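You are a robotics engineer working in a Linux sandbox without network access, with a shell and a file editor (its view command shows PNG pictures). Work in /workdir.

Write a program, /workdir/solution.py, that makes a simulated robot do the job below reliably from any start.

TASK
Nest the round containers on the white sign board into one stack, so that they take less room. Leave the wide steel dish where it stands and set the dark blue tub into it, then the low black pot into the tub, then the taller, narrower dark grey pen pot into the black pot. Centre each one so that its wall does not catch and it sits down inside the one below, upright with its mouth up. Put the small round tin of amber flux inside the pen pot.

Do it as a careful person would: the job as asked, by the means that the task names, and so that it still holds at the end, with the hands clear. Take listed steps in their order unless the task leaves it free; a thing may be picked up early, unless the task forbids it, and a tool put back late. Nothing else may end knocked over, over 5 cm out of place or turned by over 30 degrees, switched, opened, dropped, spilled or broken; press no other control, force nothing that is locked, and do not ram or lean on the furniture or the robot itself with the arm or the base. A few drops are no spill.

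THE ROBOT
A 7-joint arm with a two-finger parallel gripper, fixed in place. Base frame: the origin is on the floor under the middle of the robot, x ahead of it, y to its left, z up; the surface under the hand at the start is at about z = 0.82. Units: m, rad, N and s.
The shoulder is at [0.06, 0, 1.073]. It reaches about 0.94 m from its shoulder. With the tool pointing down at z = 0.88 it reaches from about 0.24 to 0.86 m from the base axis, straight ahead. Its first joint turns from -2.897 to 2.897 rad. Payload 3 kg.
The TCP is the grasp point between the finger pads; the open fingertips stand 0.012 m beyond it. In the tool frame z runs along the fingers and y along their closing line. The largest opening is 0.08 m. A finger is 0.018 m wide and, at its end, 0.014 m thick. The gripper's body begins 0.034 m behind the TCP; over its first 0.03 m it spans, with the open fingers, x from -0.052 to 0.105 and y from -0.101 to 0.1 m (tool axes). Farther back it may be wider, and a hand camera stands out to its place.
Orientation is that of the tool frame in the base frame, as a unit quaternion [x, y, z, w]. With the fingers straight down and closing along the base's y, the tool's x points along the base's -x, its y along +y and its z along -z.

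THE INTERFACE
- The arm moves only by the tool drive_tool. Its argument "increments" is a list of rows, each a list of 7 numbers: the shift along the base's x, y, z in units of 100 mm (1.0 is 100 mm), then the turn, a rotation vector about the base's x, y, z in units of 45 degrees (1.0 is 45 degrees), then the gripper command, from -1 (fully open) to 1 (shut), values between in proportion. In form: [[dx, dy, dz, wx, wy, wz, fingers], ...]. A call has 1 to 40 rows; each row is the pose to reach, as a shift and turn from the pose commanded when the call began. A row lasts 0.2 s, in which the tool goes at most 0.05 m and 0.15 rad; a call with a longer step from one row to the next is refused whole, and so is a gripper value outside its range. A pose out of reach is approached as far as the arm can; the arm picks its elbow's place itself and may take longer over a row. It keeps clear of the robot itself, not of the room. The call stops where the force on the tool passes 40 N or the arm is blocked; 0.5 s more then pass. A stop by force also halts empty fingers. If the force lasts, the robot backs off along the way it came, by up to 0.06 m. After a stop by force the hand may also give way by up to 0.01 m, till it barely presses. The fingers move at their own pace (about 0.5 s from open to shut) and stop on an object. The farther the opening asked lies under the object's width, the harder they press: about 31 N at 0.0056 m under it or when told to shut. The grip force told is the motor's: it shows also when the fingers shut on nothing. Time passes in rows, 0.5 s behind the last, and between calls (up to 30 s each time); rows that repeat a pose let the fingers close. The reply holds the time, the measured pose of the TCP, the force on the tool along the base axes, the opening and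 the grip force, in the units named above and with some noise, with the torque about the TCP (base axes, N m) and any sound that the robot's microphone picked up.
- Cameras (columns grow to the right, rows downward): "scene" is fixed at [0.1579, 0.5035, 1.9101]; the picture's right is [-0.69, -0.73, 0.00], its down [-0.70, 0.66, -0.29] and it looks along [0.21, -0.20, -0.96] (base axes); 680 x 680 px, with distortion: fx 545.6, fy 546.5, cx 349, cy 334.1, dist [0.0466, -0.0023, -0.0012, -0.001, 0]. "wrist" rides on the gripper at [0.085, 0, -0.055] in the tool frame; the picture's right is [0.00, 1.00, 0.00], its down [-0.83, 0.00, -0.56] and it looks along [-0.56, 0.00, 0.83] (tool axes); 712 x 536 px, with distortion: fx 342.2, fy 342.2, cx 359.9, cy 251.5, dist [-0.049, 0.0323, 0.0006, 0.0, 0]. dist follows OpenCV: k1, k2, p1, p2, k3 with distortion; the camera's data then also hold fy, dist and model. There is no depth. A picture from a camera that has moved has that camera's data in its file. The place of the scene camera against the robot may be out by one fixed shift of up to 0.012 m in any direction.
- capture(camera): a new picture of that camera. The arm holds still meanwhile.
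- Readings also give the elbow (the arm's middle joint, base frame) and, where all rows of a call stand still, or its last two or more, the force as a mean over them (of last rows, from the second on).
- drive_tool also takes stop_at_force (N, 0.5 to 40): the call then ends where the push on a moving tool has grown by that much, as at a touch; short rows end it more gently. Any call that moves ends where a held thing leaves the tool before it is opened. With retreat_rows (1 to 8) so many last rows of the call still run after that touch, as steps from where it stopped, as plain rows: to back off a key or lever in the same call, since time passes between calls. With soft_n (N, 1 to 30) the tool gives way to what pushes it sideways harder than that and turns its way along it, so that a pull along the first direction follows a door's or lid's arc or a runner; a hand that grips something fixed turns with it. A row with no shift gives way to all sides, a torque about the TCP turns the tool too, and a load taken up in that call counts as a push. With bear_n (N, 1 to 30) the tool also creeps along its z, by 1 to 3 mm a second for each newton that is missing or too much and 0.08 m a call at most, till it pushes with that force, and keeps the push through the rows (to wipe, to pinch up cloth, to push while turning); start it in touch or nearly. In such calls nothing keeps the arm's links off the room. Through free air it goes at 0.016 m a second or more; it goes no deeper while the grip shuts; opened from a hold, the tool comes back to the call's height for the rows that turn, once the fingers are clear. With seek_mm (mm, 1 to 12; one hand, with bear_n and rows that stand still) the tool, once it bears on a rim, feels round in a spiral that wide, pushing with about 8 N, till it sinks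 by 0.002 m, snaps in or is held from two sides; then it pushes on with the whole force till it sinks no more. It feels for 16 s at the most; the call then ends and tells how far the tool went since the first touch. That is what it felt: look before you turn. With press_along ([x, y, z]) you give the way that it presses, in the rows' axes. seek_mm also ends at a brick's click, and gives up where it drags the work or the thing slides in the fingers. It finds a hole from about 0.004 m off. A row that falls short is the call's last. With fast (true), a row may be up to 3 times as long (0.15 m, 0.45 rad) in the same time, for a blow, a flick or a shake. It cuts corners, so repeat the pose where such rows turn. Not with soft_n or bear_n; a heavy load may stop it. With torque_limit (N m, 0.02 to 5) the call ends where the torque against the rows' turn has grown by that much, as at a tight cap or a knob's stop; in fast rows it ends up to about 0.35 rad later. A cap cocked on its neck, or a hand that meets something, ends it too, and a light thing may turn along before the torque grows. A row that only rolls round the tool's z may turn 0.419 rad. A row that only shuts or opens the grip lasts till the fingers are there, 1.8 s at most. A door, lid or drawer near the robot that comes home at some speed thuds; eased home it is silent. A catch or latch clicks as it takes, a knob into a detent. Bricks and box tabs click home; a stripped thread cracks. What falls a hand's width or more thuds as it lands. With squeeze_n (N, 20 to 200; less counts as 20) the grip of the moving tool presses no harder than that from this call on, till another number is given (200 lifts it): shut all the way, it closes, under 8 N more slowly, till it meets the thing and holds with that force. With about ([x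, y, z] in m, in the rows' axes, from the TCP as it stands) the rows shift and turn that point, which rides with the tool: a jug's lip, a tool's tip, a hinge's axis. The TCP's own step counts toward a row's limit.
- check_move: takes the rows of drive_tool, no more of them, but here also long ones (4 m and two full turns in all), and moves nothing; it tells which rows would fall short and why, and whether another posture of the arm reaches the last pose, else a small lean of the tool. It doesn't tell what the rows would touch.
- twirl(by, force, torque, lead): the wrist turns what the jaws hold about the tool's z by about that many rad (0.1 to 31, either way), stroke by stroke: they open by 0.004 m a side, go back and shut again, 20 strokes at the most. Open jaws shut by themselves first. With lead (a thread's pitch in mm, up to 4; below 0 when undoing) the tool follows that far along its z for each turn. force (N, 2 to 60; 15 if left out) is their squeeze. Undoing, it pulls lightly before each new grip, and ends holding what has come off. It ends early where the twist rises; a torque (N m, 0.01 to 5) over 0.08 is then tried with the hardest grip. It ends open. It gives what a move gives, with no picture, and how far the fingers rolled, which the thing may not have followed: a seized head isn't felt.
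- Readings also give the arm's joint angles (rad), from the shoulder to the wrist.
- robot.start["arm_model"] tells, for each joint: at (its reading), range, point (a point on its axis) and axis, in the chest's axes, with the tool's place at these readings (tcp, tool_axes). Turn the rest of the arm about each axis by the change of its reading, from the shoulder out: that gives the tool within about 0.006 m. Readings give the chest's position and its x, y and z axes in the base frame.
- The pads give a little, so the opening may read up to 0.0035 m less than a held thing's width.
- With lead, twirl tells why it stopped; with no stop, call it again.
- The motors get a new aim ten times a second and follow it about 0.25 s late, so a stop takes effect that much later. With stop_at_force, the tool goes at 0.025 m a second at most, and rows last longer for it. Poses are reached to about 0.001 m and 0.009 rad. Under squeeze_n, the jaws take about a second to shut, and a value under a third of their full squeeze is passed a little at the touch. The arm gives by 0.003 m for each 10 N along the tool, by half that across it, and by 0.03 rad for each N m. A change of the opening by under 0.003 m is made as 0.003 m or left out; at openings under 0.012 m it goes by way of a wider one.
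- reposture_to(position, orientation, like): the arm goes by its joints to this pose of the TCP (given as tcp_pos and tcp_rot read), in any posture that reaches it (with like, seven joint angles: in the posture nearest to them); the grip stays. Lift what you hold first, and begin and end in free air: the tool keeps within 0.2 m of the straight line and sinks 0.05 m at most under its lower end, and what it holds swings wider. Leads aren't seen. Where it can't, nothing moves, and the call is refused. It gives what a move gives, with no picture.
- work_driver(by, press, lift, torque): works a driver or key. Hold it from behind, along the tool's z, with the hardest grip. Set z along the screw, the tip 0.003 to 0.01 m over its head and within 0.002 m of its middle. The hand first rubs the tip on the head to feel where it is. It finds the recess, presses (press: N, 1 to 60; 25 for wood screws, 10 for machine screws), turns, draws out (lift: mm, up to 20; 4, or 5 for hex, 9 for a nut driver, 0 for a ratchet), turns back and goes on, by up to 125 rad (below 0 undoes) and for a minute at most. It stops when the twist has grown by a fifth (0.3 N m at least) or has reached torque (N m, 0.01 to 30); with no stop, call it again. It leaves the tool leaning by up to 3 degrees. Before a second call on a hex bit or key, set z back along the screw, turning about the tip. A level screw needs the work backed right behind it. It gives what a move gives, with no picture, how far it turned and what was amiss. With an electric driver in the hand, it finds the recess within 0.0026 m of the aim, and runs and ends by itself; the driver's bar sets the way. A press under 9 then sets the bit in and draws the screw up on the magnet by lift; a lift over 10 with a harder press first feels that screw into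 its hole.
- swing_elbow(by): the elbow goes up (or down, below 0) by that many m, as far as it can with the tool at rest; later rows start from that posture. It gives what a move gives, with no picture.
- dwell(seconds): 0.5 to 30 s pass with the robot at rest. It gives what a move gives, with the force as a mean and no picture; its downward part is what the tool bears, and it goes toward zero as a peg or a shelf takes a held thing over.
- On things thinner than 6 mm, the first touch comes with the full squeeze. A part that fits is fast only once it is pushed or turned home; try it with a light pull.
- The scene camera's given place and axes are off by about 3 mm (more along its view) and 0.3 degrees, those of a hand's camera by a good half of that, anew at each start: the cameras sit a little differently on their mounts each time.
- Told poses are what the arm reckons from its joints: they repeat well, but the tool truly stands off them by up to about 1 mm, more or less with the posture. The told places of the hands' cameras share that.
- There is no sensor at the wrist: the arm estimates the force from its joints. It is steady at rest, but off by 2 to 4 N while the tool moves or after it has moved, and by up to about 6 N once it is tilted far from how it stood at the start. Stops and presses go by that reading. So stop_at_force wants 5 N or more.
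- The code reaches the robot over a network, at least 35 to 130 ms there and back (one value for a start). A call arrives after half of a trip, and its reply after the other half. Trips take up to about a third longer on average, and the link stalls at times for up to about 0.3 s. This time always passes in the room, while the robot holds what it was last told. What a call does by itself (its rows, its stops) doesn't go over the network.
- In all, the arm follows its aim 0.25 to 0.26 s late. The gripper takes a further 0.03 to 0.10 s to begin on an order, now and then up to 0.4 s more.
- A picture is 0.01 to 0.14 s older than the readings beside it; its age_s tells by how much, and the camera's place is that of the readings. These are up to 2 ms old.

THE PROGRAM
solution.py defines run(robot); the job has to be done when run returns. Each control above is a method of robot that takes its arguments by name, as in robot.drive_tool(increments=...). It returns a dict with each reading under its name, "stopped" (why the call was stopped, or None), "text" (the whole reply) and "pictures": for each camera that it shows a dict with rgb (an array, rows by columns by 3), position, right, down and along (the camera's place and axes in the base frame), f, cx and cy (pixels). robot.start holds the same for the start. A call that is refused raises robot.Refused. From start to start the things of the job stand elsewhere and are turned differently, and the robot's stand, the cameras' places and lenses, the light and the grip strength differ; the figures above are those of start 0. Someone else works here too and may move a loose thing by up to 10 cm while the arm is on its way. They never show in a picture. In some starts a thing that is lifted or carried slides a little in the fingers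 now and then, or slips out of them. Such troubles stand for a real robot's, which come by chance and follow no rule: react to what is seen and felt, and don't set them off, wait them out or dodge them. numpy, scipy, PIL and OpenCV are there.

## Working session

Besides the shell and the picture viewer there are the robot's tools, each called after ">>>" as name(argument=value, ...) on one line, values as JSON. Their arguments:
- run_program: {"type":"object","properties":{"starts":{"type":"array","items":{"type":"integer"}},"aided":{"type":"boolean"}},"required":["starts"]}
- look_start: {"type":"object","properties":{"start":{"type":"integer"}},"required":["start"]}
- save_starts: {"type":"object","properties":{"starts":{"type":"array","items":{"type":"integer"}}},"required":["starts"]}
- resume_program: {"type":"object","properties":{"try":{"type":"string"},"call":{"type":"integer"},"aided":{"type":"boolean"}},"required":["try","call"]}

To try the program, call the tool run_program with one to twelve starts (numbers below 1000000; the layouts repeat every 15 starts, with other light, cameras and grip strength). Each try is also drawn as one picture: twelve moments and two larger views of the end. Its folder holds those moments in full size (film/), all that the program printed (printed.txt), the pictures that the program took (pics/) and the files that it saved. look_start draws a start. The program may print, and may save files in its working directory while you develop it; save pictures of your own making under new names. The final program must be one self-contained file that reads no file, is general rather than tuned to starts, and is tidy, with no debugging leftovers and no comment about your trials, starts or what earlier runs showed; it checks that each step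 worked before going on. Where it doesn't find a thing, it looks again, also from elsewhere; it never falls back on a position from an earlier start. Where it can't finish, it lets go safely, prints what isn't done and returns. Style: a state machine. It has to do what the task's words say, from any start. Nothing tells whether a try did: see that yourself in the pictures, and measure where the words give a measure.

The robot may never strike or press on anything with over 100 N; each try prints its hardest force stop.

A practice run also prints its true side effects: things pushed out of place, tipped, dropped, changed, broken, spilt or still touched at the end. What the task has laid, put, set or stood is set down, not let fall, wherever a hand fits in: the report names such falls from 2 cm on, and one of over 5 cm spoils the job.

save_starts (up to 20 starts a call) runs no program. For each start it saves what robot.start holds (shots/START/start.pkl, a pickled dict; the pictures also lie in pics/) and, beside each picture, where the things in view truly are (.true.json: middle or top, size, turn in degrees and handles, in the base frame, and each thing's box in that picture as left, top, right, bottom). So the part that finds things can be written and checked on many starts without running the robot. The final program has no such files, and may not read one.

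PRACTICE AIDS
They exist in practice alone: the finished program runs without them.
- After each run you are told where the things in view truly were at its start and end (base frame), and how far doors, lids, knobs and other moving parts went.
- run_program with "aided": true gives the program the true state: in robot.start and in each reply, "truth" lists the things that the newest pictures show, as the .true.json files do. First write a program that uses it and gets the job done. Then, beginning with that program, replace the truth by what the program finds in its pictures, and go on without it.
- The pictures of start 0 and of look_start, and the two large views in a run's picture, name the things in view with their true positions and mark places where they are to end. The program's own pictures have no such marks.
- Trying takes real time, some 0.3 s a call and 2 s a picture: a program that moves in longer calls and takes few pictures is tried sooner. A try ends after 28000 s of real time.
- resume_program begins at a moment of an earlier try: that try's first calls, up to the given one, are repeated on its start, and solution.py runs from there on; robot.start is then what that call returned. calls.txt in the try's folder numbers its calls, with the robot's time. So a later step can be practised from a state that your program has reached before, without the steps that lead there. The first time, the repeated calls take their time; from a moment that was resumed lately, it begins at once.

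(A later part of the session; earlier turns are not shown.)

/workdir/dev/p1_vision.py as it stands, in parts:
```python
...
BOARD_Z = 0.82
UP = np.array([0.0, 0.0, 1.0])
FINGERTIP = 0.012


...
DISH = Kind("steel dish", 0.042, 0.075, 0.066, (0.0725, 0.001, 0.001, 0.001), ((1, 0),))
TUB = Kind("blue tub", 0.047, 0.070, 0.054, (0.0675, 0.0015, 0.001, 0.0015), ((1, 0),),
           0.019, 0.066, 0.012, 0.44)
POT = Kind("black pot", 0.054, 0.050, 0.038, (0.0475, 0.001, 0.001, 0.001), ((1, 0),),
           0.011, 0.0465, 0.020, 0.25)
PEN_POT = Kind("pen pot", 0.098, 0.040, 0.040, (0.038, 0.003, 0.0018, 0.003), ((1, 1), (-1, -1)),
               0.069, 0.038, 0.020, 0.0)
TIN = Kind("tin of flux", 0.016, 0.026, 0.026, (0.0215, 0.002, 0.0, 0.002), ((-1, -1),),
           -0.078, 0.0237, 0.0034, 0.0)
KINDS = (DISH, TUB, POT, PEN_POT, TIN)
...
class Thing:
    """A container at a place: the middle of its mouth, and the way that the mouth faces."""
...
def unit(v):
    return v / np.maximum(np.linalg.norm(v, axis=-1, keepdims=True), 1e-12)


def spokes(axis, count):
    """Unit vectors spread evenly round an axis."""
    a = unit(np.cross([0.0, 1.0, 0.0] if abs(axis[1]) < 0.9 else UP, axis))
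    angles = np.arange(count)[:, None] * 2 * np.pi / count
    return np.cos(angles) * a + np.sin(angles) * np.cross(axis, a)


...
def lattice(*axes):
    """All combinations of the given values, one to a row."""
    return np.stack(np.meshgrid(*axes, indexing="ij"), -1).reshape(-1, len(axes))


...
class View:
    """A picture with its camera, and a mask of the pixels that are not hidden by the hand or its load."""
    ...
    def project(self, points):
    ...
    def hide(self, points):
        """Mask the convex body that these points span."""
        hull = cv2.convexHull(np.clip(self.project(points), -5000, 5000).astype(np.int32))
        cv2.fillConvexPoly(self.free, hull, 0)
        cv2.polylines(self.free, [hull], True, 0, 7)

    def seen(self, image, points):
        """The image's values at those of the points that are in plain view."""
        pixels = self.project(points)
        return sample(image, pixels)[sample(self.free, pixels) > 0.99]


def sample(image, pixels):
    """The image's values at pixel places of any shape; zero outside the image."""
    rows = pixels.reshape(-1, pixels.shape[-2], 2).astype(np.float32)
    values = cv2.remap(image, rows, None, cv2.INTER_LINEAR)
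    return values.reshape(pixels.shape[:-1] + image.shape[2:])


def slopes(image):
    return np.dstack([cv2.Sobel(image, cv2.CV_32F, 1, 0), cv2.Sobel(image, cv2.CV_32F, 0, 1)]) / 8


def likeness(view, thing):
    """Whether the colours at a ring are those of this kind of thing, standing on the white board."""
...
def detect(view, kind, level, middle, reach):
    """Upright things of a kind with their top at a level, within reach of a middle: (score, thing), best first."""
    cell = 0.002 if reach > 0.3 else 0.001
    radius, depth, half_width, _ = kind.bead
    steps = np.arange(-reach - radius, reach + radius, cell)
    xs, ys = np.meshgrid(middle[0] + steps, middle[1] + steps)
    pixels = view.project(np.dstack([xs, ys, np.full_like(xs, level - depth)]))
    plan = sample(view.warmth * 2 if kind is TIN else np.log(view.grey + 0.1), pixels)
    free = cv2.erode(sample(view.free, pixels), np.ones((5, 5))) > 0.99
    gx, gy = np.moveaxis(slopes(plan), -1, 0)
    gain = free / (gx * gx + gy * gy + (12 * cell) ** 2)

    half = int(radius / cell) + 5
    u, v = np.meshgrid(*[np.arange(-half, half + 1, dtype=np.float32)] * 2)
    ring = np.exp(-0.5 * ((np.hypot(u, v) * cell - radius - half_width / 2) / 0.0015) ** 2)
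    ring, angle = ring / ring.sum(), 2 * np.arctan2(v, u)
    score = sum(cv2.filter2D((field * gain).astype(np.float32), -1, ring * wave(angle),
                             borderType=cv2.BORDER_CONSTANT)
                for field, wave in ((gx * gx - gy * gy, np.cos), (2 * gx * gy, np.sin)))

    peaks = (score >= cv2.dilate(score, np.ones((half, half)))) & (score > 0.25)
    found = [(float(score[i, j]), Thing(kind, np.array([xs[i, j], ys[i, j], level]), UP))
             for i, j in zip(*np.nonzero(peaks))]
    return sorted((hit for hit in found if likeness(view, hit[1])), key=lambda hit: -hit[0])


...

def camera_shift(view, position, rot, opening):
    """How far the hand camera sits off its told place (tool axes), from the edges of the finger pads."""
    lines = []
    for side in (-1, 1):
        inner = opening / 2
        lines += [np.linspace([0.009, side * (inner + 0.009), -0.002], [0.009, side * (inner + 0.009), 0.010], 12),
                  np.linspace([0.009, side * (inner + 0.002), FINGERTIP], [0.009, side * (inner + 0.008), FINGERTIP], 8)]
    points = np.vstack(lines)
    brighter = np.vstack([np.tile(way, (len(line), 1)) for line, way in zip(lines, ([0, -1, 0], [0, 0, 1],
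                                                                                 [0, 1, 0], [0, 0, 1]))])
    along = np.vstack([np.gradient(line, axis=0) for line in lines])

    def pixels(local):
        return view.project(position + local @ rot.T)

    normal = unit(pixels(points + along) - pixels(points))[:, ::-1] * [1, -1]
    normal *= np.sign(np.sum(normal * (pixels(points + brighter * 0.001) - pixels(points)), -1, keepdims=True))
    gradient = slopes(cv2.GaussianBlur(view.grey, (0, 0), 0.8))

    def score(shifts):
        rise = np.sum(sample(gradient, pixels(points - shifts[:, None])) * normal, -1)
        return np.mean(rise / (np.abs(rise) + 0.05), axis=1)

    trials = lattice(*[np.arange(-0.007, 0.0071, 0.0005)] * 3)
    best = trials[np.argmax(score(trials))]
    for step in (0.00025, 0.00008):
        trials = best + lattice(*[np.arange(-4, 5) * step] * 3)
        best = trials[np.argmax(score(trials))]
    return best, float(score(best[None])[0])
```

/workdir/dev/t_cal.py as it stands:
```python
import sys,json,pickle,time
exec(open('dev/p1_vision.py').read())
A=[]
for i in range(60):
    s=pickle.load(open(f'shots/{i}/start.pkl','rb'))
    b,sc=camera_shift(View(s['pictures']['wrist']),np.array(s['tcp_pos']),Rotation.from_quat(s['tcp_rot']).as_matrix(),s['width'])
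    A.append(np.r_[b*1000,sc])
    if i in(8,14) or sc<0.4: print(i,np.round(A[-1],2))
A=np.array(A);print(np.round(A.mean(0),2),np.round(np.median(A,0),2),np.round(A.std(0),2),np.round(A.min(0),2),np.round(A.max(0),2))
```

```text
11 ['FP steel dish 0.41 [ 0.02 -0.08]', 'FP steel dish 0.38 [0.21 0.54]', 'FP steel dish 0.31 [0.54 0.36]', 'FP steel dish 0.30 [0.2  0.68]', 'FP steel dish 0.27 [-0.14 -0.05]', 'FP steel dish 0.27 [0.66 0.04]', 'FP steel dish 0.26 [0.73 0.34]', 'FP steel dish 0.25 [0.72 0.17]', 'FP blue tub 0.30 [-0.2   0.43]', 'FP black pot 0.32 [0.15 0.11]', 'FP black pot 0.31 [0.42 0.55]', 'FP black pot 0.27 [0.2  0.05]', 'FP pen pot 0.38 [0.42 0.57]', 'FP pen pot 0.32 [0.01 0.27]', 'FP pen pot 0.29 [0.38 0.58]', 'FP pen pot 0.28 [0.16 0.09]']
12 ['FP steel dish 0.46 [ 0.52 -0.  ]', 'FP steel dish 0.41 [-0.04 -0.06]', 'FP steel dish 0.36 [1.04 0.03]', 'FP steel dish 0.35 [0.57 0.3 ]', 'FP steel dish 0.34 [0.63 0.3 ]', 'FP steel dish 0.34 [ 0.09 -0.02]', 'FP steel dish 0.33 [0.4  0.14]', 'FP steel dish 0.30 [ 0.64 -0.44]', 'FP steel dish 0.28 [0.3  0.11]', 'FP steel dish 0.28 [0.16 0.25]', 'FP steel dish 0.27 [0.82 0.12]', 'FP steel dish 0.26 [ 0.64 -0.08]', 'FP steel dish 0.25 [ 0.75 -0.33]', 'FP steel dish 0.25 [ 0.86 -0.24]', 'FP black pot 0.31 [0.19 0.08]', 'FP black pot 0.26 [ 0.19 -0.11]', 'FP pen pot 0.55 [0.53 0.  ]', 'FP pen pot 0.51 [0.5 0. ]', 'FP pen pot 0.41 [ 0.35 -0.1 ]', 'FP pen pot 0.38 [-0.17 -0.05]', 'FP pen pot 0.32 [ 0.17 -0.11]', 'FP pen pot 0.27 [ 0.49 -0.21]', 'FP pen pot 0.25 [-0.04  0.21]']
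13 ['FP steel dish 0.59 [ 0.73 -0.38]', 'FP steel dish 0.46 [0.04 0.07]', 'FP steel dish 0.36 [0.53 0.5 ]', 'FP steel dish 0.35 [ 0.98 -0.18]', 'FP steel dish 0.33 [ 0.94 -0.07]', 'FP steel dish 0.31 [0.98 0.23]', 'FP steel dish 0.31 [0.47 0.52]', 'FP steel dish 0.30 [0.24 0.07]', 'FP steel dish 0.30 [-0.13  0.08]', 'FP steel dish 0.29 [-0.22  0.02]', 'FP steel dish 0.29 [ 0.11 -0.2 ]', 'FP steel dish 0.29 [0.1  0.04]', 'FP steel dish 0.28 [ 0.51 -0.16]', 'FP steel dish 0.28 [ 0.96 -0.01]', 'FP steel dish 0.27 [ 0.57 -0.2 ]', 'FP steel dish 0.25 [ 0.23 -0.07]', 'FP black pot 0.35 [0.13 0.15]', 'FP black pot 0.28 [ 0.62 -0.11]', 'FP black pot 0.27 [ 0.13 -0.36]', 'FP black pot 0.26 [ 0.13 -0.53]', 'FP pen pot 0.50 [ 0.72 -0.37]', 'FP pen pot 0.47 [-0.08  0.09]', 'FP pen pot 0.43 [ 0.6 -0.1]', 'FP pen pot 0.40 [0.34 0.21]', 'FP pen pot 0.38 [ 0.14 -0.42]', 'FP pen pot 0.36 [-0.14  0.11]', 'FP pen pot 0.32 [0.15 0.07]', 'FP pen pot 0.28 [ 0.15 -0.29]', 'FP pen pot 0.27 [ 0.15 -0.35]', 'FP pen pot 0.26 [0.15 0.15]', 'FP pen pot 0.25 [ 0.15 -0.49]']
14 ['FP steel dish 0.43 [ 0.11 -0.15]', 'FP steel dish 0.33 [ 0.03 -0.29]', 'FP steel dish 0.28 [0.75 0.21]', 'FP steel dish 0.26 [0.26 0.56]', 'FP steel dish 0.25 [ 0.72 -0.22]', 'FP black pot 0.31 [ 0.87 -0.24]', 'FP black pot 0.30 [-0.19  0.33]', 'FP black pot 0.25 [ 0.91 -0.2 ]', 'FP pen pot 0.35 [ 0.48 -0.13]', 'FP pen pot 0.33 [-0.18  0.34]', 'FP pen pot 0.32 [0.38 0.39]', 'FP pen pot 0.28 [0.15 0.21]', 'FP pen pot 0.27 [0.07 0.28]', 'FP pen pot 0.27 [ 0.54 -0.18]', 'FP pen pot 0.26 [ 1.02 -0.15]', 'FP tin of flux 0.36 [ 0.97 -0.22]', 'FP tin of flux 0.35 [ 0.94 -0.19]', 'FP tin of flux 0.32 [ 0.9  -0.23]']
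15 ['FP steel dish 0.35 [ 0.34 -0.16]', 'FP steel dish 0.34 [0.78 0.2 ]', 'FP steel dish 0.29 [0.01 0.05]', 'FP steel dish 0.29 [ 0.28 -0.18]', 'FP steel dish 0.28 [ 0.34 -0.08]', 'FP steel dish 0.27 [0.7 0.1]', 'FP black pot 0.73 [0.63 0.24]', 'FP black pot 0.31 [0.15 0.21]', 'FP pen pot 0.43 [0.61 0.24]', 'FP pen pot 0.34 [ 0.15 -0.03]', 'FP pen pot 0.30 [0.22 0.16]', 'FP pen pot 0.30 [0.15 0.23]', 'FP pen pot 0.27 [-0.1   0.48]', 'FP pen pot 0.27 [0.06 0.33]', 'FP pen pot 0.26 [-0.15  0.53]', 'FP pen pot 0.26 [ 0.12 -0.31]', 'FP pen pot 0.26 [-0.01  0.39]']
16 ['FP steel dish 0.44 [ 0.07 -0.06]', 'FP steel dish 0.36 [1.04 0.47]', 'FP steel dish 0.33 [-0.08 -0.06]', 'FP steel dish 0.32 [0.22 0.68]', 'FP steel dish 0.31 [0.43 0.4 ]', 'FP steel dish 0.28 [0.95 0.57]', 'FP steel dish 0.27 [-0.07  0.27]', 'FP steel dish 0.26 [0.01 0.12]', 'FP pen pot 0.26 [0.06 0.27]', 'MISS pen pot']
17 ['FP steel dish 0.41 [ 0.28 -0.1 ]', 'FP steel dish 0.33 [0.78 0.21]', 'FP steel dish 0.32 [0.29 0.03]', 'FP steel dish 0.30 [ 0.16 -0.04]', 'FP steel dish 0.30 [0.25 0.57]', 'FP black pot 0.26 [ 0.41 -0.11]', 'FP pen pot 0.88 [0.24 0.53]', 'FP pen pot 0.38 [0.36 0.28]', 'FP pen pot 0.34 [0.4  0.22]', 'FP pen pot 0.30 [ 0.42 -0.09]', 'FP pen pot 0.26 [0.67 0.44]', 'FP pen pot 0.26 [0.26 0.06]', 'MISS pen pot']
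18 ['FP steel dish 0.35 [0.21 0.54]', 'FP steel dish 0.34 [-0.11 -0.05]', 'FP steel dish 0.34 [0.69 0.81]', 'FP steel dish 0.33 [0.21 0.59]', 'FP steel dish 0.30 [ 0.14 -0.4 ]', 'FP steel dish 0.28 [0.48 0.37]', 'FP steel dish 0.28 [0.88 0.57]', 'FP steel dish 0.28 [0.74 0.19]', 'FP steel dish 0.26 [0.66 0.01]', 'FP steel dish 0.26 [0.49 0.44]', 'FP steel dish 0.26 [0.75 0.36]', 'FP steel dish 0.26 [0.85 0.62]', 'FP black pot 0.37 [-0.11 -0.23]', 'FP black pot 0.32 [ 0.05 -0.2 ]', 'FP black pot 0.31 [ 0.15 -0.5 ]', 'FP black pot 0.30 [ 0.08 -0.13]', 'FP black pot 0.27 [0.09 0.22]', 'FP black pot 0.26 [0.12 0.19]', 'FP pen pot 0.35 [0.08 0.11]', 'FP pen pot 0.35 [0.2  0.09]', 'FP pen pot 0.32 [-0.05  0.01]', 'FP pen pot 0.32 [ 0.14 -0.06]', 'FP pen pot 0.30 [ 0.02 -0.28]', 'FP pen pot 0.27 [-0.04 -0.32]', 'FP pen pot 0.26 [-0.23 -0.05]', 'FP pen pot 0.25 [0.25 0.03]', 'FP pen pot 0.25 [-0.05 -0.46]']
19 ['FP steel dish 0.40 [ 0.06 -0.19]', 'FP steel dish 0.32 [0.15 0.55]', 'FP steel dish 0.29 [0.31 0.06]', 'FP steel dish 0.29 [0.48 0.42]', 'FP steel dish 0.28 [0.7  0.64]', 'FP steel dish 0.28 [-0.06 -0.07]', 'FP steel dish 0.27 [0.26 0.98]', 'FP steel dish 0.26 [0.59 0.77]', 'FP black pot 0.27 [0.07 0.2 ]', 'FP pen pot 0.49 [0.32 0.06]', 'FP pen pot 0.45 [0.17 0.16]', 'FP pen pot 0.36 [0.24 0.19]', 'MISS pen pot']
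20 ['FP steel dish 0.37 [0.09 0.08]', 'FP steel dish 0.36 [-0.01  0.27]', 'FP steel dish 0.31 [0.05 0.73]', 'FP steel dish 0.30 [0.69 0.7 ]', 'FP steel dish 0.29 [-0.23 -0.  ]', 'FP steel dish 0.28 [0.02 0.06]', 'FP steel dish 0.27 [0.58 0.82]', 'FP steel dish 0.26 [0.66 0.27]', 'FP steel dish 0.26 [0.66 0.44]', 'FP steel dish 0.25 [ 0.04 -0.16]', 'FP black pot 0.73 [0.37 0.35]', 'FP black pot 0.34 [0.05 0.26]', 'FP black pot 0.28 [0.09 0.22]', 'FP pen pot 0.44 [0.37 0.38]', 'FP pen pot 0.43 [0.19 0.04]', 'FP pen pot 0.41 [0.14 0.13]', 'FP pen pot 0.30 [-0.09  0.34]', 'FP pen pot 0.28 [0.06 0.15]', 'FP pen pot 0.27 [0.05 0.22]', 'FP pen pot 0.26 [0.11 0.16]']
21 ['FP steel dish 0.45 [-0.06  0.04]', 'FP steel dish 0.41 [ 0.34 -0.26]', 'FP steel dish 0.37 [0.26 0.3 ]', 'FP steel dish 0.30 [ 0.19 -0.14]', 'FP steel dish 0.29 [0.84 0.15]', 'FP steel dish 0.29 [0.78 0.02]', 'FP steel dish 0.28 [0.85 0.32]', 'FP steel dish 0.26 [ 0.08 -0.15]', 'FP steel dish 0.25 [ 0.5  -0.02]', 'FP black pot 0.34 [0.27 0.09]', 'FP black pot 0.33 [0.34 0.03]', 'FP black pot 0.26 [ 0.5  -0.21]', 'FP pen pot 0.32 [ 0.37 -0.03]', 'FP pen pot 0.29 [0.21 0.13]', 'FP pen pot 0.28 [ 0.51 -0.21]']
22 ['FP steel dish 0.30 [0.1  0.67]', 'FP steel dish 0.29 [0.72 0.19]', 'FP steel dish 0.28 [-0.09 -0.07]', 'FP steel dish 0.28 [0.1  0.62]', 'FP steel dish 0.28 [0.04 0.07]', 'FP steel dish 0.27 [0.15 0.1 ]', 'FP steel dish 0.27 [0.45 0.72]', 'FP steel dish 0.26 [0.66 0.44]', 'FP black pot 0.27 [0.18 0.01]', 'FP black pot 0.26 [0.09 0.2 ]', 'FP pen pot 0.40 [0.2  0.03]', 'FP pen pot 0.37 [0.16 0.11]', 'FP pen pot 0.33 [0.04 0.08]', 'FP pen pot 0.29 [ 0.33 -0.06]', 'FP pen pot 0.27 [-0.03  0.  ]']
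23 ['FP steel dish 0.43 [ 0.03 -0.07]', 'FP steel dish 0.43 [-0.18  0.43]', 'FP steel dish 0.41 [-0.16 -0.02]', 'FP steel dish 0.39 [-0.29 -0.31]', 'FP steel dish 0.33 [-0.05  0.42]', 'FP steel dish 0.32 [0.12 0.41]', 'FP steel dish 0.32 [0.15 0.46]', 'FP steel dish 0.30 [-0.38 -0.35]', 'FP steel dish 0.29 [-0.29  0.52]', 'FP steel dish 0.28 [-0.17 -0.16]', 'FP steel dish 0.28 [-0.09 -0.04]', 'FP steel dish 0.28 [-0.03 -0.06]', 'FP steel dish 0.27 [ 0.73 -0.03]', 'FP steel dish 0.27 [0.79 0.11]', 'FP steel dish 0.26 [-0.4  -0.04]', 'FP steel dish 0.26 [-0.38  0.  ]', 'FP steel dish 0.25 [0.06 0.6 ]', 'FP black pot 0.42 [-0.29  0.67]', 'FP black pot 0.28 [0.21 0.07]', 'FP black pot 0.26 [0.17 0.11]', 'FP pen pot 0.33 [-0.3  -0.17]', 'FP pen pot 0.33 [-0.31  0.65]', 'FP pen pot 0.32 [0.18 0.12]', 'FP pen pot 0.32 [-0.1  -0.15]', 'FP pen pot 0.27 [-0.06  0.08]', 'FP pen pot 0.26 [-0.38 -0.2 ]']
< truncated lines 25-42 >
...', 'FP steel dish 0.32 [ 0.07 -0.09]', 'FP steel dish 0.31 [0.07 0.01]', 'FP steel dish 0.29 [0.24 0.68]', 'FP steel dish 0.28 [0.86 0.56]', 'FP steel dish 0.27 [0.72 0.17]', 'FP steel dish 0.26 [0.72 0.34]', 'FP steel dish 0.26 [-0.24 -0.2 ]', 'FP steel dish 0.26 [0.11 0.31]', 'FP steel dish 0.26 [-0.08 -0.13]', 'FP black pot 0.33 [0.01 0.13]', 'FP black pot 0.28 [0.13 0.13]', 'FP pen pot 0.44 [0.26 0.37]', 'FP pen pot 0.41 [0.28 0.4 ]', 'FP pen pot 0.40 [0.24 0.4 ]', 'FP pen pot 0.38 [-0.07 -0.24]', 'FP pen pot 0.32 [0.02 0.13]', 'FP pen pot 0.29 [-0.  -0.2]', 'FP pen pot 0.28 [0.14 0.1 ]', 'FP pen pot 0.28 [-0.22 -0.02]', 'FP pen pot 0.28 [ 0.59 -0.31]', 'FP pen pot 0.26 [-0.11 -0.3 ]', 'FP pen pot 0.26 [ 0.54 -0.26]', 'MISS pen pot']
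42 ['FP steel dish 0.42 [-0.02 -0.02]', 'FP steel dish 0.36 [0.63 0.3 ]', 'FP steel dish 0.33 [1.03 0.03]', 'FP steel dish 0.31 [0.58 0.31]', 'FP steel dish 0.31 [0.14 0.52]', 'FP steel dish 0.30 [ 0.63 -0.42]', 'FP steel dish 0.28 [ 1.04 -0.24]', 'FP steel dish 0.27 [ 0.49 -0.49]', 'FP steel dish 0.27 [0.24 0.3 ]', 'FP steel dish 0.27 [0.38 0.28]', 'FP steel dish 0.26 [0.31 0.63]', 'FP black pot 0.45 [ 0.19 -0.11]', 'FP black pot 0.41 [0.38 0.47]', 'FP black pot 0.39 [0.34 0.5 ]', 'FP black pot 0.37 [0.35 0.46]', 'FP black pot 0.31 [0.08 0.12]', 'FP black pot 0.30 [ 0.19 -0.15]', 'FP black pot 0.26 [0.16 0.07]', 'FP pen pot 0.39 [ 0.21 -0.28]', 'FP pen pot 0.37 [0.36 0.46]', 'FP pen pot 0.37 [ 0.35 -0.09]', 'FP pen pot 0.33 [ 0.21 -0.35]', 'FP pen pot 0.33 [ 0.41 -0.1 ]', 'FP pen pot 0.32 [0.33 0.47]', 'FP pen pot 0.32 [ 0.48 -0.21]', 'FP pen pot 0.32 [0.21 0.75]', 'FP pen pot 0.31 [0.21 0.18]', 'FP pen pot 0.29 [0.21 0.68]', 'FP pen pot 0.29 [0.21 0.93]', 'FP pen pot 0.29 [0.21 0.62]', 'FP pen pot 0.29 [ 0.17 -0.12]', 'FP pen pot 0.28 [0.21 0.85]', 'FP pen pot 0.28 [0.17 0.05]', 'FP pen pot 0.28 [ 0.21 -0.15]', 'FP pen pot 0.27 [ 0.41 -0.06]', 'FP pen pot 0.25 [0.18 0.11]']
43 ['FP steel dish 0.45 [ 0.24 -0.6 ]', 'FP steel dish 0.39 [-0.05 -0.15]', 'FP steel dish 0.37 [ 0.12 -0.12]', 'FP steel dish 0.37 [ 0.28 -0.46]', 'FP steel dish 0.34 [ 0.18 -0.29]', 'FP steel dish 0.34 [ 0.1  -0.42]', 'FP steel dish 0.33 [0.1  0.04]', 'FP steel dish 0.33 [-0.02  0.01]', 'FP steel dish 0.33 [ 0.96 -0.06]', 'FP steel dish 0.32 [0.99 0.24]', 'FP steel dish 0.32 [ 1.   -0.18]', 'FP steel dish 0.32 [ 0.12 -0.01]', 'FP steel dish 0.31 [ 0.41 -0.3 ]', 'FP steel dish 0.29 [0.53 0.51]', 'FP steel dish 0.29 [0.47 0.5 ]', 'FP steel dish 0.28 [ 0.08 -0.49]', 'FP steel dish 0.26 [ 0.59 -0.23]',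 'FP pen pot 0.40 [ 0.08 -0.14]', 'FP pen pot 0.39 [ 0.12 -0.07]', 'FP pen pot 0.36 [-0.15  0.04]', 'FP pen pot 0.30 [ 0.12 -0.14]', 'FP pen pot 0.28 [ 0.2 -0.3]', 'FP pen pot 0.26 [ 0.1  -0.33]']
44 ['FP steel dish 0.56 [ 0.2  -0.07]', 'FP steel dish 0.33 [0.01 0.01]', 'FP steel dish 0.30 [0.75 0.23]', 'FP steel dish 0.30 [0.24 0.1 ]', 'FP steel dish 0.29 [ 0.05 -0.09]', 'FP steel dish 0.28 [0.67 0.05]', 'FP steel dish 0.27 [0.31 0.24]', 'FP steel dish 0.26 [ 0.72 -0.2 ]', 'FP steel dish 0.26 [0.08 0.08]', 'FP steel dish 0.25 [ 1.07 -0.18]', 'FP steel dish 0.25 [0.71 0.53]', 'FP steel dish 0.25 [-0.12 -0.33]', 'FP pen pot 0.49 [0.38 0.35]', 'FP pen pot 0.42 [ 0.21 -0.03]', 'FP pen pot 0.35 [-0.07 -0.27]', 'FP pen pot 0.31 [0.39 0.4 ]', 'FP pen pot 0.27 [ 0.19 -0.07]', 'FP pen pot 0.27 [-0.05 -0.02]', 'FP pen pot 0.27 [ 0.14 -0.13]', 'FP pen pot 0.26 [ 0.99 -0.14]', 'FP pen pot 0.26 [0.64 0.63]', 'FP tin of flux 0.36 [ 0.92 -0.19]', 'FP tin of flux 0.29 [ 0.96 -0.2 ]']
45 ['FP steel dish 0.35 [0.14 0.45]', 'FP steel dish 0.34 [1.03 0.5 ]', 'FP steel dish 0.33 [0.28 0.45]', 'FP steel dish 0.32 [0.73 0.8 ]', 'FP steel dish 0.32 [0.78 0.18]', 'FP steel dish 0.31 [0.34 0.16]', 'FP steel dish 0.31 [-0.05 -0.08]', 'FP steel dish 0.30 [0.06 0.48]', 'FP steel dish 0.30 [0.11 0.62]', 'FP steel dish 0.29 [0.92 0.57]', 'FP steel dish 0.25 [0.52 0.71]', 'FP black pot 0.38 [0.29 0.61]', 'FP black pot 0.37 [0.31 0.57]', 'FP black pot 0.33 [0.26 0.59]', 'FP black pot 0.33 [0.08 0.2 ]', 'MISS black pot', 'FP pen pot 0.39 [0.04 0.5 ]', 'FP pen pot 0.38 [0.28 0.58]', 'FP pen pot 0.37 [0.37 0.17]', 'FP pen pot 0.37 [0.43 0.11]', 'FP pen pot 0.35 [0.43 0.16]', 'FP pen pot 0.35 [ 0.49 -0.14]', 'FP pen pot 0.35 [0.07 0.29]', 'FP pen pot 0.33 [0.07 0.21]', 'FP pen pot 0.31 [0.27 0.55]', 'FP pen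 pot 0.31 [0.19 0.11]', 'FP pen pot 0.27 [ 0.44 -0.09]', 'FP tin of flux 0.29 [ 0.92 -0.27]']
46 ['FP steel dish 0.35 [0.42 0.43]', 'FP steel dish 0.33 [ 0.16 -0.15]', 'FP steel dish 0.28 [0.39 0.03]', 'FP steel dish 0.28 [ 0.3  -0.08]', 'FP steel dish 0.27 [0.81 0.16]', 'FP black pot 0.69 [0.52 0.05]', 'FP black pot 0.30 [0.24 0.03]', 'FP pen pot 0.47 [0.53 0.04]', 'FP pen pot 0.41 [0.53 0.07]', 'FP pen pot 0.27 [0.63 0.43]', 'FP pen pot 0.27 [0.21 0.16]', 'MISS pen pot']
47 ['FP steel dish 0.48 [0.78 0.38]', 'FP steel dish 0.42 [ 0.02 -0.08]', 'FP steel dish 0.36 [0.23 0.56]', 'FP steel dish 0.33 [-0.2 -0.2]', 'FP steel dish 0.31 [-0.18 -0.04]', 'FP steel dish 0.29 [0.2  0.52]', 'FP steel dish 0.28 [0.77 0.21]', 'FP steel dish 0.27 [-0.04 -0.07]', 'FP steel dish 0.27 [0.74 0.51]', 'FP steel dish 0.25 [-0.21  0.54]', 'FP black pot 0.41 [-0.05  0.06]', 'FP pen pot 0.33 [-0.12 -0.18]', 'FP pen pot 0.29 [0.2  0.13]', 'FP pen pot 0.26 [0.02 0.31]']
48 ['FP steel dish 0.39 [0.12 0.09]', 'FP steel dish 0.34 [0.23 0.54]', 'FP steel dish 0.33 [ 0.49 -0.28]', 'FP steel dish 0.30 [0.49 0.45]', 'FP steel dish 0.30 [0.2  0.59]', 'FP steel dish 0.30 [-0.06 -0.08]', 'FP steel dish 0.28 [0.06 0.06]', 'FP steel dish 0.27 [0.66 0.74]', 'FP steel dish 0.26 [0.55 0.07]', 'FP steel dish 0.26 [0.51 0.38]', 'FP steel dish 0.26 [0.84 0.63]', 'FP black pot 0.26 [0.11 0.22]', 'FP pen pot 0.40 [0.21 0.05]', 'FP pen pot 0.34 [0.53 0.13]', 'FP pen pot 0.33 [0.17 0.12]', 'FP pen pot 0.28 [ 0.14 -0.06]', 'FP pen pot 0.26 [ 0.48 -0.25]']
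49 ['FP steel dish 0.31 [0.68 0.65]', 'FP steel dish 0.29 [0.47 0.43]', 'FP steel dish 0.29 [0.63 0.5 ]', 'FP steel dish 0.29 [0.13 0.54]', 'FP steel dish 0.26 [0.35 0.59]', 'FP black pot 0.30 [1.08 0.47]', 'FP pen pot 0.30 [0.27 0.22]', 'FP pen pot 0.29 [0.1  0.16]', 'FP pen pot 0.28 [0.44 0.22]', 'FP pen pot 0.27 [0.17 0.22]', 'FP pen pot 0.27 [0.34 0.22]', 'FP tin of flux 0.30 [0.96 0.22]']
50 ['FP steel dish 0.34 [-0.06  0.38]', 'FP steel dish 0.34 [0.05 0.66]', 'FP steel dish 0.33 [ 0.05 -0.18]', 'FP steel dish 0.32 [0.6  0.87]', 'FP steel dish 0.29 [0.65 0.25]', 'FP steel dish 0.28 [0.78 0.63]', 'FP steel dish 0.27 [-0.1  -0.11]', 'FP steel dish 0.27 [0.79 0.68]', 'FP steel dish 0.27 [0.65 0.42]', 'FP steel dish 0.26 [0.59 0.12]', 'FP black pot 0.34 [-0.09  0.01]', 'FP black pot 0.27 [-0.01  0.21]', 'FP pen pot 0.43 [0.37 0.34]', 'FP pen pot 0.28 [-0.03 -0.05]', 'FP pen pot 0.28 [-0.24  0.35]', 'FP pen pot 0.27 [-0.01  0.3 ]', 'FP pen pot 0.27 [-0.09  0.29]', 'FP pen pot 0.27 [ 0.11 -0.11]']
51 ['FP steel dish 0.75 [ 0.14 -0.15]', 'FP steel dish 0.35 [0.26 0.29]', 'FP steel dish 0.31 [0.84 0.14]', 'FP steel dish 0.30 [0.77 0.41]', 'FP steel dish 0.29 [-0.09 -0.14]', 'FP steel dish 0.29 [-0.29 -0.09]', 'FP steel dish 0.28 [ 0.01 -0.06]', 'FP steel dish 0.27 [ 0.26 -0.07]', 'FP steel dish 0.26 [0.47 0.79]', 'FP pen pot 0.45 [ 0.16 -0.13]', 'FP pen pot 0.39 [0.41 0.38]', 'FP pen pot 0.36 [0.71 0.33]', 'FP pen pot 0.33 [0.56 0.09]', 'FP pen pot 0.30 [-0.23 -0.18]', 'FP pen pot 0.27 [ 0.38 -0.11]', 'FP pen pot 0.26 [ 0.39 -0.04]']
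52 ['FP steel dish 0.40 [ 0.03 -0.29]', 'FP steel dish 0.32 [0.67 0.81]', 'FP steel dish 0.29 [0.72 0.19]', 'FP steel dish 0.28 [ 1.06 -0.22]', 'FP steel dish 0.27 [0.86 0.57]', 'FP steel dish 0.26 [0.11 0.61]', 'FP steel dish 0.26 [0.45 0.72]', 'FP black pot 0.28 [ 0.78 -0.3 ]', 'FP black pot 0.27 [ 0.89 -0.22]', 'FP black pot 0.26 [ 1.06 -0.4 ]', 'FP pen pot 0.35 [0.38 0.32]', 'FP pen pot 0.34 [0.37 0.2 ]', 'FP pen pot 0.29 [0.34 0.21]', 'FP pen pot 0.27 [ 0.44 -0.52]', 'FP tin of flux 0.31 [ 1.04 -0.35]']
53 ['FP steel dish 0.69 [ 0.42 -0.08]', 'FP steel dish 0.38 [ 0.23 -0.1 ]', 'FP steel dish 0.35 [ 0.09 -0.18]', 'FP steel dish 0.32 [-0.05 -0.07]', 'FP steel dish 0.30 [0.79 0.12]', 'FP steel dish 0.30 [0.73 0.73]', 'FP steel dish 0.28 [0.38 0.07]', 'FP steel dish 0.27 [ 0.31 -0.17]', 'FP steel dish 0.27 [ 0.72 -0.01]', 'FP steel dish 0.25 [ 0.75 -0.31]', 'FP steel dish 0.25 [-0.17 -0.44]', 'FP steel dish 0.25 [0.24 0.6 ]', 'FP pen pot 0.44 [ 0.41 -0.06]', 'FP pen pot 0.36 [ 0.42 -0.08]', 'FP pen pot 0.33 [0.21 0.05]', 'FP pen pot 0.31 [ 0.41 -0.16]', 'FP pen pot 0.30 [ 0.12 -0.34]', 'FP pen pot 0.28 [ 0.14 -0.  ]', 'FP pen pot 0.26 [-0.16 -0.19]', 'FP tin of flux 0.39 [ 0.61 -0.31]', 'FP tin of flux 0.34 [ 0.97 -0.3 ]', 'FP tin of flux 0.34 [ 0.86 -0.39]', 'FP tin of flux 0.28 [ 0.64 -0.35]']
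54 ['FP steel dish 0.39 [ 0.09 -0.16]', 'FP steel dish 0.38 [-0.07 -0.44]', 'FP steel dish 0.32 [0.67 0.79]', 'FP steel dish 0.32 [0.12 0.55]', 'FP steel dish 0.30 [0.71 0.19]', 'FP steel dish 0.29 [0.86 0.55]', 'FP steel dish 0.29 [-0.04  0.34]', 'FP steel dish 0.28 [ 0.01 -0.12]', 'FP steel dish 0.28 [ 1.07 -0.23]', 'FP steel dish 0.27 [0.18 0.24]', 'FP steel dish 0.26 [ 0.69 -0.27]', 'FP steel dish 0.26 [-0.2   0.33]', 'FP steel dish 0.26 [ 0.65 -0.01]', 'FP black pot 0.38 [-0.1   0.48]', 'FP black pot 0.36 [-0.1   0.44]', 'FP black pot 0.36 [-0.13  0.48]', 'FP black pot 0.30 [ 0.89 -0.25]', 'FP pen pot 0.86 [0.16 0.56]', 'FP pen pot 0.36 [-0.09  0.5 ]', 'FP pen pot 0.32 [0.23 0.25]', 'FP pen pot 0.30 [-0.11  0.46]', 'FP pen pot 0.29 [-0.13  0.44]', 'FP pen pot 0.28 [ 0.97 -0.21]', 'FP pen pot 0.28 [0.29 0.23]', 'MISS pen pot', 'FP tin of flux 0.41 [ 0.81 -0.33]', 'FP tin of flux 0.35 [ 0.6  -0.32]', 'FP tin of flux 0.34 [ 0.91 -0.25]', 'FP tin of flux 0.33 [ 0.94 -0.27]', 'FP tin of flux 0.29 [ 0.86 -0.29]', 'FP tin of flux 0.29 [ 0.77 -0.36]']
55 ['FP steel dish 0.46 [0.02 0.07]', 'FP steel dish 0.39 [-0.19  0.01]', 'FP steel dish 0.38 [-0.02 -0.1 ]', 'FP steel dish 0.34 [0.97 0.04]', 'FP steel dish 0.32 [-0.05 -0.37]', 'FP steel dish 0.31 [0.06 0.  ]', 'FP steel dish 0.30 [ 0.39 -0.48]', 'FP steel dish 0.27 [ 0.12 -0.13]', 'FP steel dish 0.27 [ 0.95 -0.29]', 'FP steel dish 0.26 [ 0.58 -0.43]', 'FP steel dish 0.26 [ 0.58 -0.38]', 'FP steel dish 0.25 [ 0.29 -0.18]', 'FP black pot 0.27 [0.13 0.1 ]', 'FP black pot 0.26 [ 0.13 -0.09]', 'FP pen pot 0.44 [ 0.42 -0.01]', 'FP pen pot 0.38 [0.14 0.09]', 'FP pen pot 0.36 [ 0.46 -0.38]', 'FP pen pot 0.33 [ 0.36 -0.01]', 'FP pen pot 0.31 [-0.11 -0.12]', 'FP pen pot 0.31 [ 0.14 -0.14]', 'FP pen pot 0.31 [ 0.14 -0.53]', 'FP pen pot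 0.29 [ 0.09 -0.14]', 'FP pen pot 0.27 [0.14 0.15]', 'FP pen pot 0.27 [ 0.14 -0.46]', 'FP pen pot 0.26 [0.14 0.32]']
56 ['FP steel dish 0.40 [-0.2  -0.39]', 'FP steel dish 0.38 [0.01 0.05]', 'FP steel dish 0.37 [-0.15 -0.41]', 'FP steel dish 0.33 [0.66 0.8 ]', 'FP steel dish 0.32 [-0.   -0.26]', 'FP steel dish 0.32 [0.03 0.2 ]', 'FP steel dish 0.31 [-0.22 -0.51]', 'FP steel dish 0.31 [ 0.65 -0.5 ]', 'FP steel dish 0.31 [0.44 0.17]', 'FP steel dish 0.30 [0.72 0.18]', 'FP steel dish 0.29 [0.85 0.56]', 'FP steel dish 0.29 [0.22 0.7 ]', 'FP steel dish 0.29 [0.19 0.25]', 'FP steel dish 0.28 [0.85 0.61]', 'FP steel dish 0.27 [ 0.01 -0.06]', 'FP steel dish 0.26 [0.33 0.84]', 'FP steel dish 0.25 [ 0.65 -0.23]', 'FP black pot 0.31 [ 0.77 -0.31]', 'FP black pot 0.30 [ 0.54 -0.27]', 'FP black pot 0.26 [ 0.89 -0.23]', 'FP black pot 0.26 [ 0.   -0.37]', 'FP pen pot 0.41 [0.31 0.8 ]', 'FP pen pot 0.33 [0.3  0.21]', 'FP pen pot 0.29 [-0.11 -0.07]', 'FP pen pot 0.29 [ 0.53 -0.51]', 'FP pen pot 0.28 [-0.15 -0.26]', 'FP pen pot 0.28 [ 0.57 -0.31]', 'FP pen pot 0.27 [ 0.65 -0.5 ]', 'FP pen pot 0.26 [ 0.97 -0.18]', 'FP pen pot 0.26 [ 0.45 -0.04]', 'FP tin of flux 0.33 [ 0.89 -0.24]', 'FP tin of flux 0.27 [ 0.84 -0.28]', 'FP tin of flux 0.27 [ 0.93 -0.25]']
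57 ['FP steel dish 0.39 [-0.   -0.02]', 'FP steel dish 0.36 [0.64 0.29]', 'FP steel dish 0.34 [1.04 0.03]', 'FP steel dish 0.33 [0.59 0.31]', 'FP steel dish 0.32 [0.53 0.18]', 'FP steel dish 0.29 [0.41 0.31]', 'FP steel dish 0.29 [0.39 0.15]', 'FP steel dish 0.26 [0.4  0.26]', 'FP steel dish 0.26 [0.82 0.12]', 'FP steel dish 0.25 [ 0.76 -0.33]', 'FP black pot 0.36 [ 0.16 -0.12]', 'FP black pot 0.28 [0.11 0.1 ]', 'FP black pot 0.27 [ 0.19 -0.08]', 'FP pen pot 0.45 [0.52 0.2 ]', 'FP pen pot 0.34 [0.21 0.22]', 'FP pen pot 0.34 [0.18 0.19]', 'FP pen pot 0.34 [ 0.16 -0.12]', 'FP pen pot 0.29 [0.16 0.03]', 'FP pen pot 0.27 [ 0.2  -0.32]', 'FP pen pot 0.26 [0.17 0.12]']
58 ['FP steel dish 0.51 [-0.16 -0.04]', 'FP steel dish 0.34 [0.47 0.51]', 'FP steel dish 0.31 [ 1.01 -0.19]', 'FP steel dish 0.30 [ 0.6  -0.23]', 'FP steel dish 0.28 [ 0.98 -0.05]', 'FP steel dish 0.28 [0.13 0.15]', 'FP steel dish 0.26 [ 0.47 -0.28]', 'FP steel dish 0.26 [0.73 0.01]', 'FP black pot 0.25 [ 0.16 -0.4 ]', 'FP pen pot 0.38 [ 0.16 -0.11]', 'FP pen pot 0.36 [-0.21 -0.08]', 'FP pen pot 0.32 [-0.03  0.12]', 'FP pen pot 0.31 [ 0.08 -0.12]', 'FP pen pot 0.30 [0.13 0.17]', 'FP pen pot 0.26 [0.83 0.12]']
59 ['FP steel dish 0.56 [0.25 0.13]', 'FP steel dish 0.39 [-0.08 -0.  ]', 'FP steel dish 0.36 [-0.02 -0.15]', 'FP steel dish 0.34 [0.11 0.17]', 'FP steel dish 0.33 [0.25 0.5 ]', 'FP steel dish 0.29 [0.24 0.3 ]', 'FP steel dish 0.29 [0.36 0.17]', 'FP steel dish 0.29 [0.77 0.21]', 'FP steel dish 0.26 [0.71 0.07]', 'FP steel dish 0.25 [0.4 0.5]', 'FP black pot 0.46 [0.27 0.13]', 'FP black pot 0.32 [-0.12 -0.21]', 'FP black pot 0.30 [0.08 0.28]', 'FP black pot 0.28 [-0.18 -0.27]', 'FP pen pot 0.59 [0.29 0.15]', 'FP pen pot 0.38 [-0.05  0.06]', 'FP pen pot 0.35 [-0.15 -0.24]', 'FP pen pot 0.30 [ 0.12 -0.11]', 'FP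 pen pot 0.29 [ 0.13 -0.07]', 'FP pen pot 0.28 [0.25 0.12]', 'FP pen pot 0.27 [0.59 0.48]', 'FP pen pot 0.26 [0.04 0.26]', 'MISS pen pot']
steel dish 60 [0.45 0.63 0.78 0.85] [0.0065 0.0149]
blue tub 60 [0.43 0.78 0.89 0.96] [0.0075 0.017 ]
black pot 56 [0.9  0.93 0.96 0.99] [0.0079 0.015 ]
pen pot 46 [0.73 0.74 0.81 0.92] [0.0112 0.0205]
tin of flux 60 [0.97 0.98 0.98 0.99] [0.0073 0.0165]
8 [ 1.58 -1.42 -0.    0.7 ]
14 [3.33 1.08 2.75 0.63]
[-0.99  0.5   3.86  0.71] [-1.13  0.37  4.29  0.72] [1.99 1.53 2.05 0.06] [-5.   -2.66 -0.08  0.51] [3.33 3.75 7.42 0.79]
real	1m0.342s
user	0m56.719s
sys	0m5.627s

real	0m15.439s
user	0m12.807s
sys	0m2.999s
```

```bash
cd /workdir; python3 - <<'EOF'
s=open('dev/p1_vision.py').read()
a=s.index("def camera_shift"); 
s=s[:a]+'''def camera_shift(view, position, rot, opening):
    """How far the hand camera sits off its told place (tool axes), and how clearly the finger pads show it."""
    lines, brighter = [], []
    for side in (-1, 1):
        face, pad = 0.010, side * opening / 2
        lines += [np.linspace([face, pad + side * 0.009, -0.005], [face, pad + side * 0.009, 0.006], 10),
                  np.linspace([face, pad + side * 0.002, 0.008], [face, pad + side * 0.008, 0.008], 10)]
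        brighter += [[0, side, 0]] * 10 + [[0, 0, 1]] * 10
    points, along = np.vstack(lines), np.vstack([np.gradient(line, axis=0) for line in lines])

    def pixels(local):
        return view.project(position + local @ rot.T)

    normal = unit(pixels(points + along) - pixels(points))[:, ::-1] * [1, -1]
    normal *= np.sign(np.sum(normal * (pixels(points + np.array(brighter) * 0.001) - pixels(points)), -1))[:, None]
    gradient = slopes(cv2.GaussianBlur(view.grey, (0, 0), 0.8))

    best = np.zeros(3)
    for step, count in ((0.0006, 13), (0.00025, 4), (0.00008, 4)):
        trials = best + lattice(*[np.arange(-count, count + 1) * step] * 3)
        rise = np.sum(sample(gradient, pixels(points - trials[:, None])) * normal, -1)
        score = np.mean(rise / (np.abs(rise) + 0.05), axis=1)
        best = trials[np.argmax(score)]
    return best, float(score.max())
'''
s=s.replace("(score > 0.25)","(score > 0.45)")
s=s.replace('''    def seen(self, image, points):''','''    def hide_arm(self, reading):
        """Mask the arm, as a chain of thick links from the shoulder to the tool."""
        tcp = np.array(reading["tcp_pos"])
        back = -Rotation.from_quat(reading["tcp_rot"]).as_matrix()[:, 2]
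        chain = [SHOULDER - 0.35 * UP, SHOULDER, np.array(reading["elbow"]), tcp + 0.25 * back, tcp + 0.08 * back]
        ball = unit(lattice(*[np.linspace(-1, 1, 4)] * 3)) * 0.09
        for a, b in zip(chain, chain[1:]):
            self.hide(np.vstack([a + ball, b + ball]))

    def seen(self, image, points):''')
s=s.replace("FINGERTIP = 0.012\n","SHOULDER = np.array([0.06, 0.0, 1.073])\nFINGERTIP = 0.012\n")
open('dev/p1_vision.py','w').write(s)
EOF
cat > dev/t_detect.py <<'EOF'
import sys,json,pickle,time
exec(open('dev/p1_vision.py').read())
NAMES={DISH:'dish',TUB:'tub',POT:'scrap pot',PEN_POT:'pen pot',TIN:'tin of'}
good={k:[] for k in KINDS}; FP={k:[] for k in KINDS}; MISS={k:[] for k in KINDS}
for i in range(60):
    s=pickle.load(open(f'shots/{i}/start.pkl','rb'))
    tr=json.load(open(f'shots/{i}/pics/000_scene.true.json'))['things']
    v=View(s['pictures']['scene']); v.hide_arm(s)
    for k in KINDS:
        t=[t for t in tr if NAMES[k] in t['name']][0]
        hits=detect(v,k,BOARD_Z+k.height,(0.35,0.2),0.75)
        ok=False
        for sc,h in hits:
            e=np.linalg.norm(h.top[:2]-t['centre'][:2])
            if e<0.03: ok=True; good[k].append((sc,e))
            else: FP[k].append((i,round(sc,2),round(float(e),2)))
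        if not ok:
            th=Thing(k,np.r_[t['centre'][:2],BOARD_Z+k.height],UP); out=spokes(UP,48)
            fr=sample(v.free,v.project(th.top+out*k.radius)).mean()
            if fr>0.7:
                mouth=np.vstack([th.top+out*k.bead[0]*x for x in (0.2,0.4,0.6,0.75,0.85)])
                MISS[k].append((i,round(float(fr),2),round(float(np.median(v.seen(v.grey,mouth))),2),round(float(np.mean(v.seen(v.warmth,mouth)<-0.12)),2),round(float(np.median(v.seen(v.warmth,mouth))),2),bool(likeness(v,th))))
for k in KINDS:
    g=np.array(good[k]); print(k.name,len(g),np.round(np.percentile(g[:,0],[0,10,50,100]),2),np.round(np.percentile(g[:,1],[50,100]),4),'\n  FP',FP[k][:12],len(FP[k]),'\n  MISS',MISS[k][:12])
EOF
python3 dev/t_detect.py; python3 dev/t_cal.py
```

```text
steel dish 54 [0.48 0.65 0.78 0.85] [0.0065 0.0149] 
  FP [(2, 0.46, 0.45), (47, 0.48, 0.45)] 2 
  MISS []
blue tub 57 [0.53 0.66 0.89 0.96] [0.0079 0.017 ] 
  FP [] 0 
  MISS []
black pot 56 [0.9  0.93 0.96 0.99] [0.0079 0.015 ] 
  FP [(2, 0.69, 0.32), (15, 0.73, 0.12), (20, 0.73, 0.37), (34, 0.74, 0.2), (46, 0.69, 0.39)] 5 
  MISS [(5, 1.0, 0.02, 0.27, -0.1, False), (37, 1.0, 0.03, 0.9, -0.17, False), (40, 1.0, 0.03, 0.92, -0.19, False), (45, 1.0, 0.02, 0.31, -0.11, False)]
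pen pot 42 [0.61 0.74 0.81 0.92] [0.0112 0.0287] 
  FP [(2, 0.46, 0.54), (4, 0.45, 0.53), (17, 0.88, 0.03), (30, 0.58, 0.55), (34, 0.49, 0.41), (34, 0.47, 0.53), (37, 0.47, 0.43), (44, 0.49, 0.21), (46, 0.47, 0.39)] 9 
  MISS [(1, 1.0, 0.24, 0.0, 0.04, True), (3, 1.0, 0.21, 0.0, 0.02, True), (7, 1.0, 0.47, 0.0, 0.01, True), (8, 1.0, 0.2, 0.0, 0.02, True), (16, 1.0, 0.56, 0.0, 0.01, True), (17, 1.0, 0.24, 0.0, 0.03, True), (19, 1.0, 0.27, 0.0, 0.0, True), (23, 0.86, 0.28, 0.0, 0.0, True), (25, 1.0, 0.22, 0.0, 0.07, True), (27, 1.0, 0.21, 0.0, 0.05, True), (36, 1.0, 0.27, 0.0, 0.0, True), (41, 1.0, 0.19, 0.0, 0.02, True)]
tin of flux 59 [0.49 0.98 0.98 0.99] [0.0075 0.0165] 
  FP [(24, 0.49, 1.19), (31, 0.48, 1.16), (36, 0.45, 1.13)] 3 
  MISS []
8 [-0.87 -3.6  -0.93  0.71]
14 [ 4.36  1.12 -1.27  0.62]
[-0.54  0.51  0.37  0.71] [-0.34  0.43  0.56  0.74] [2.58 1.61 2.54 0.08] [-6.85 -3.6  -4.18  0.47] [4.36 3.77 6.16 0.8 ]
```

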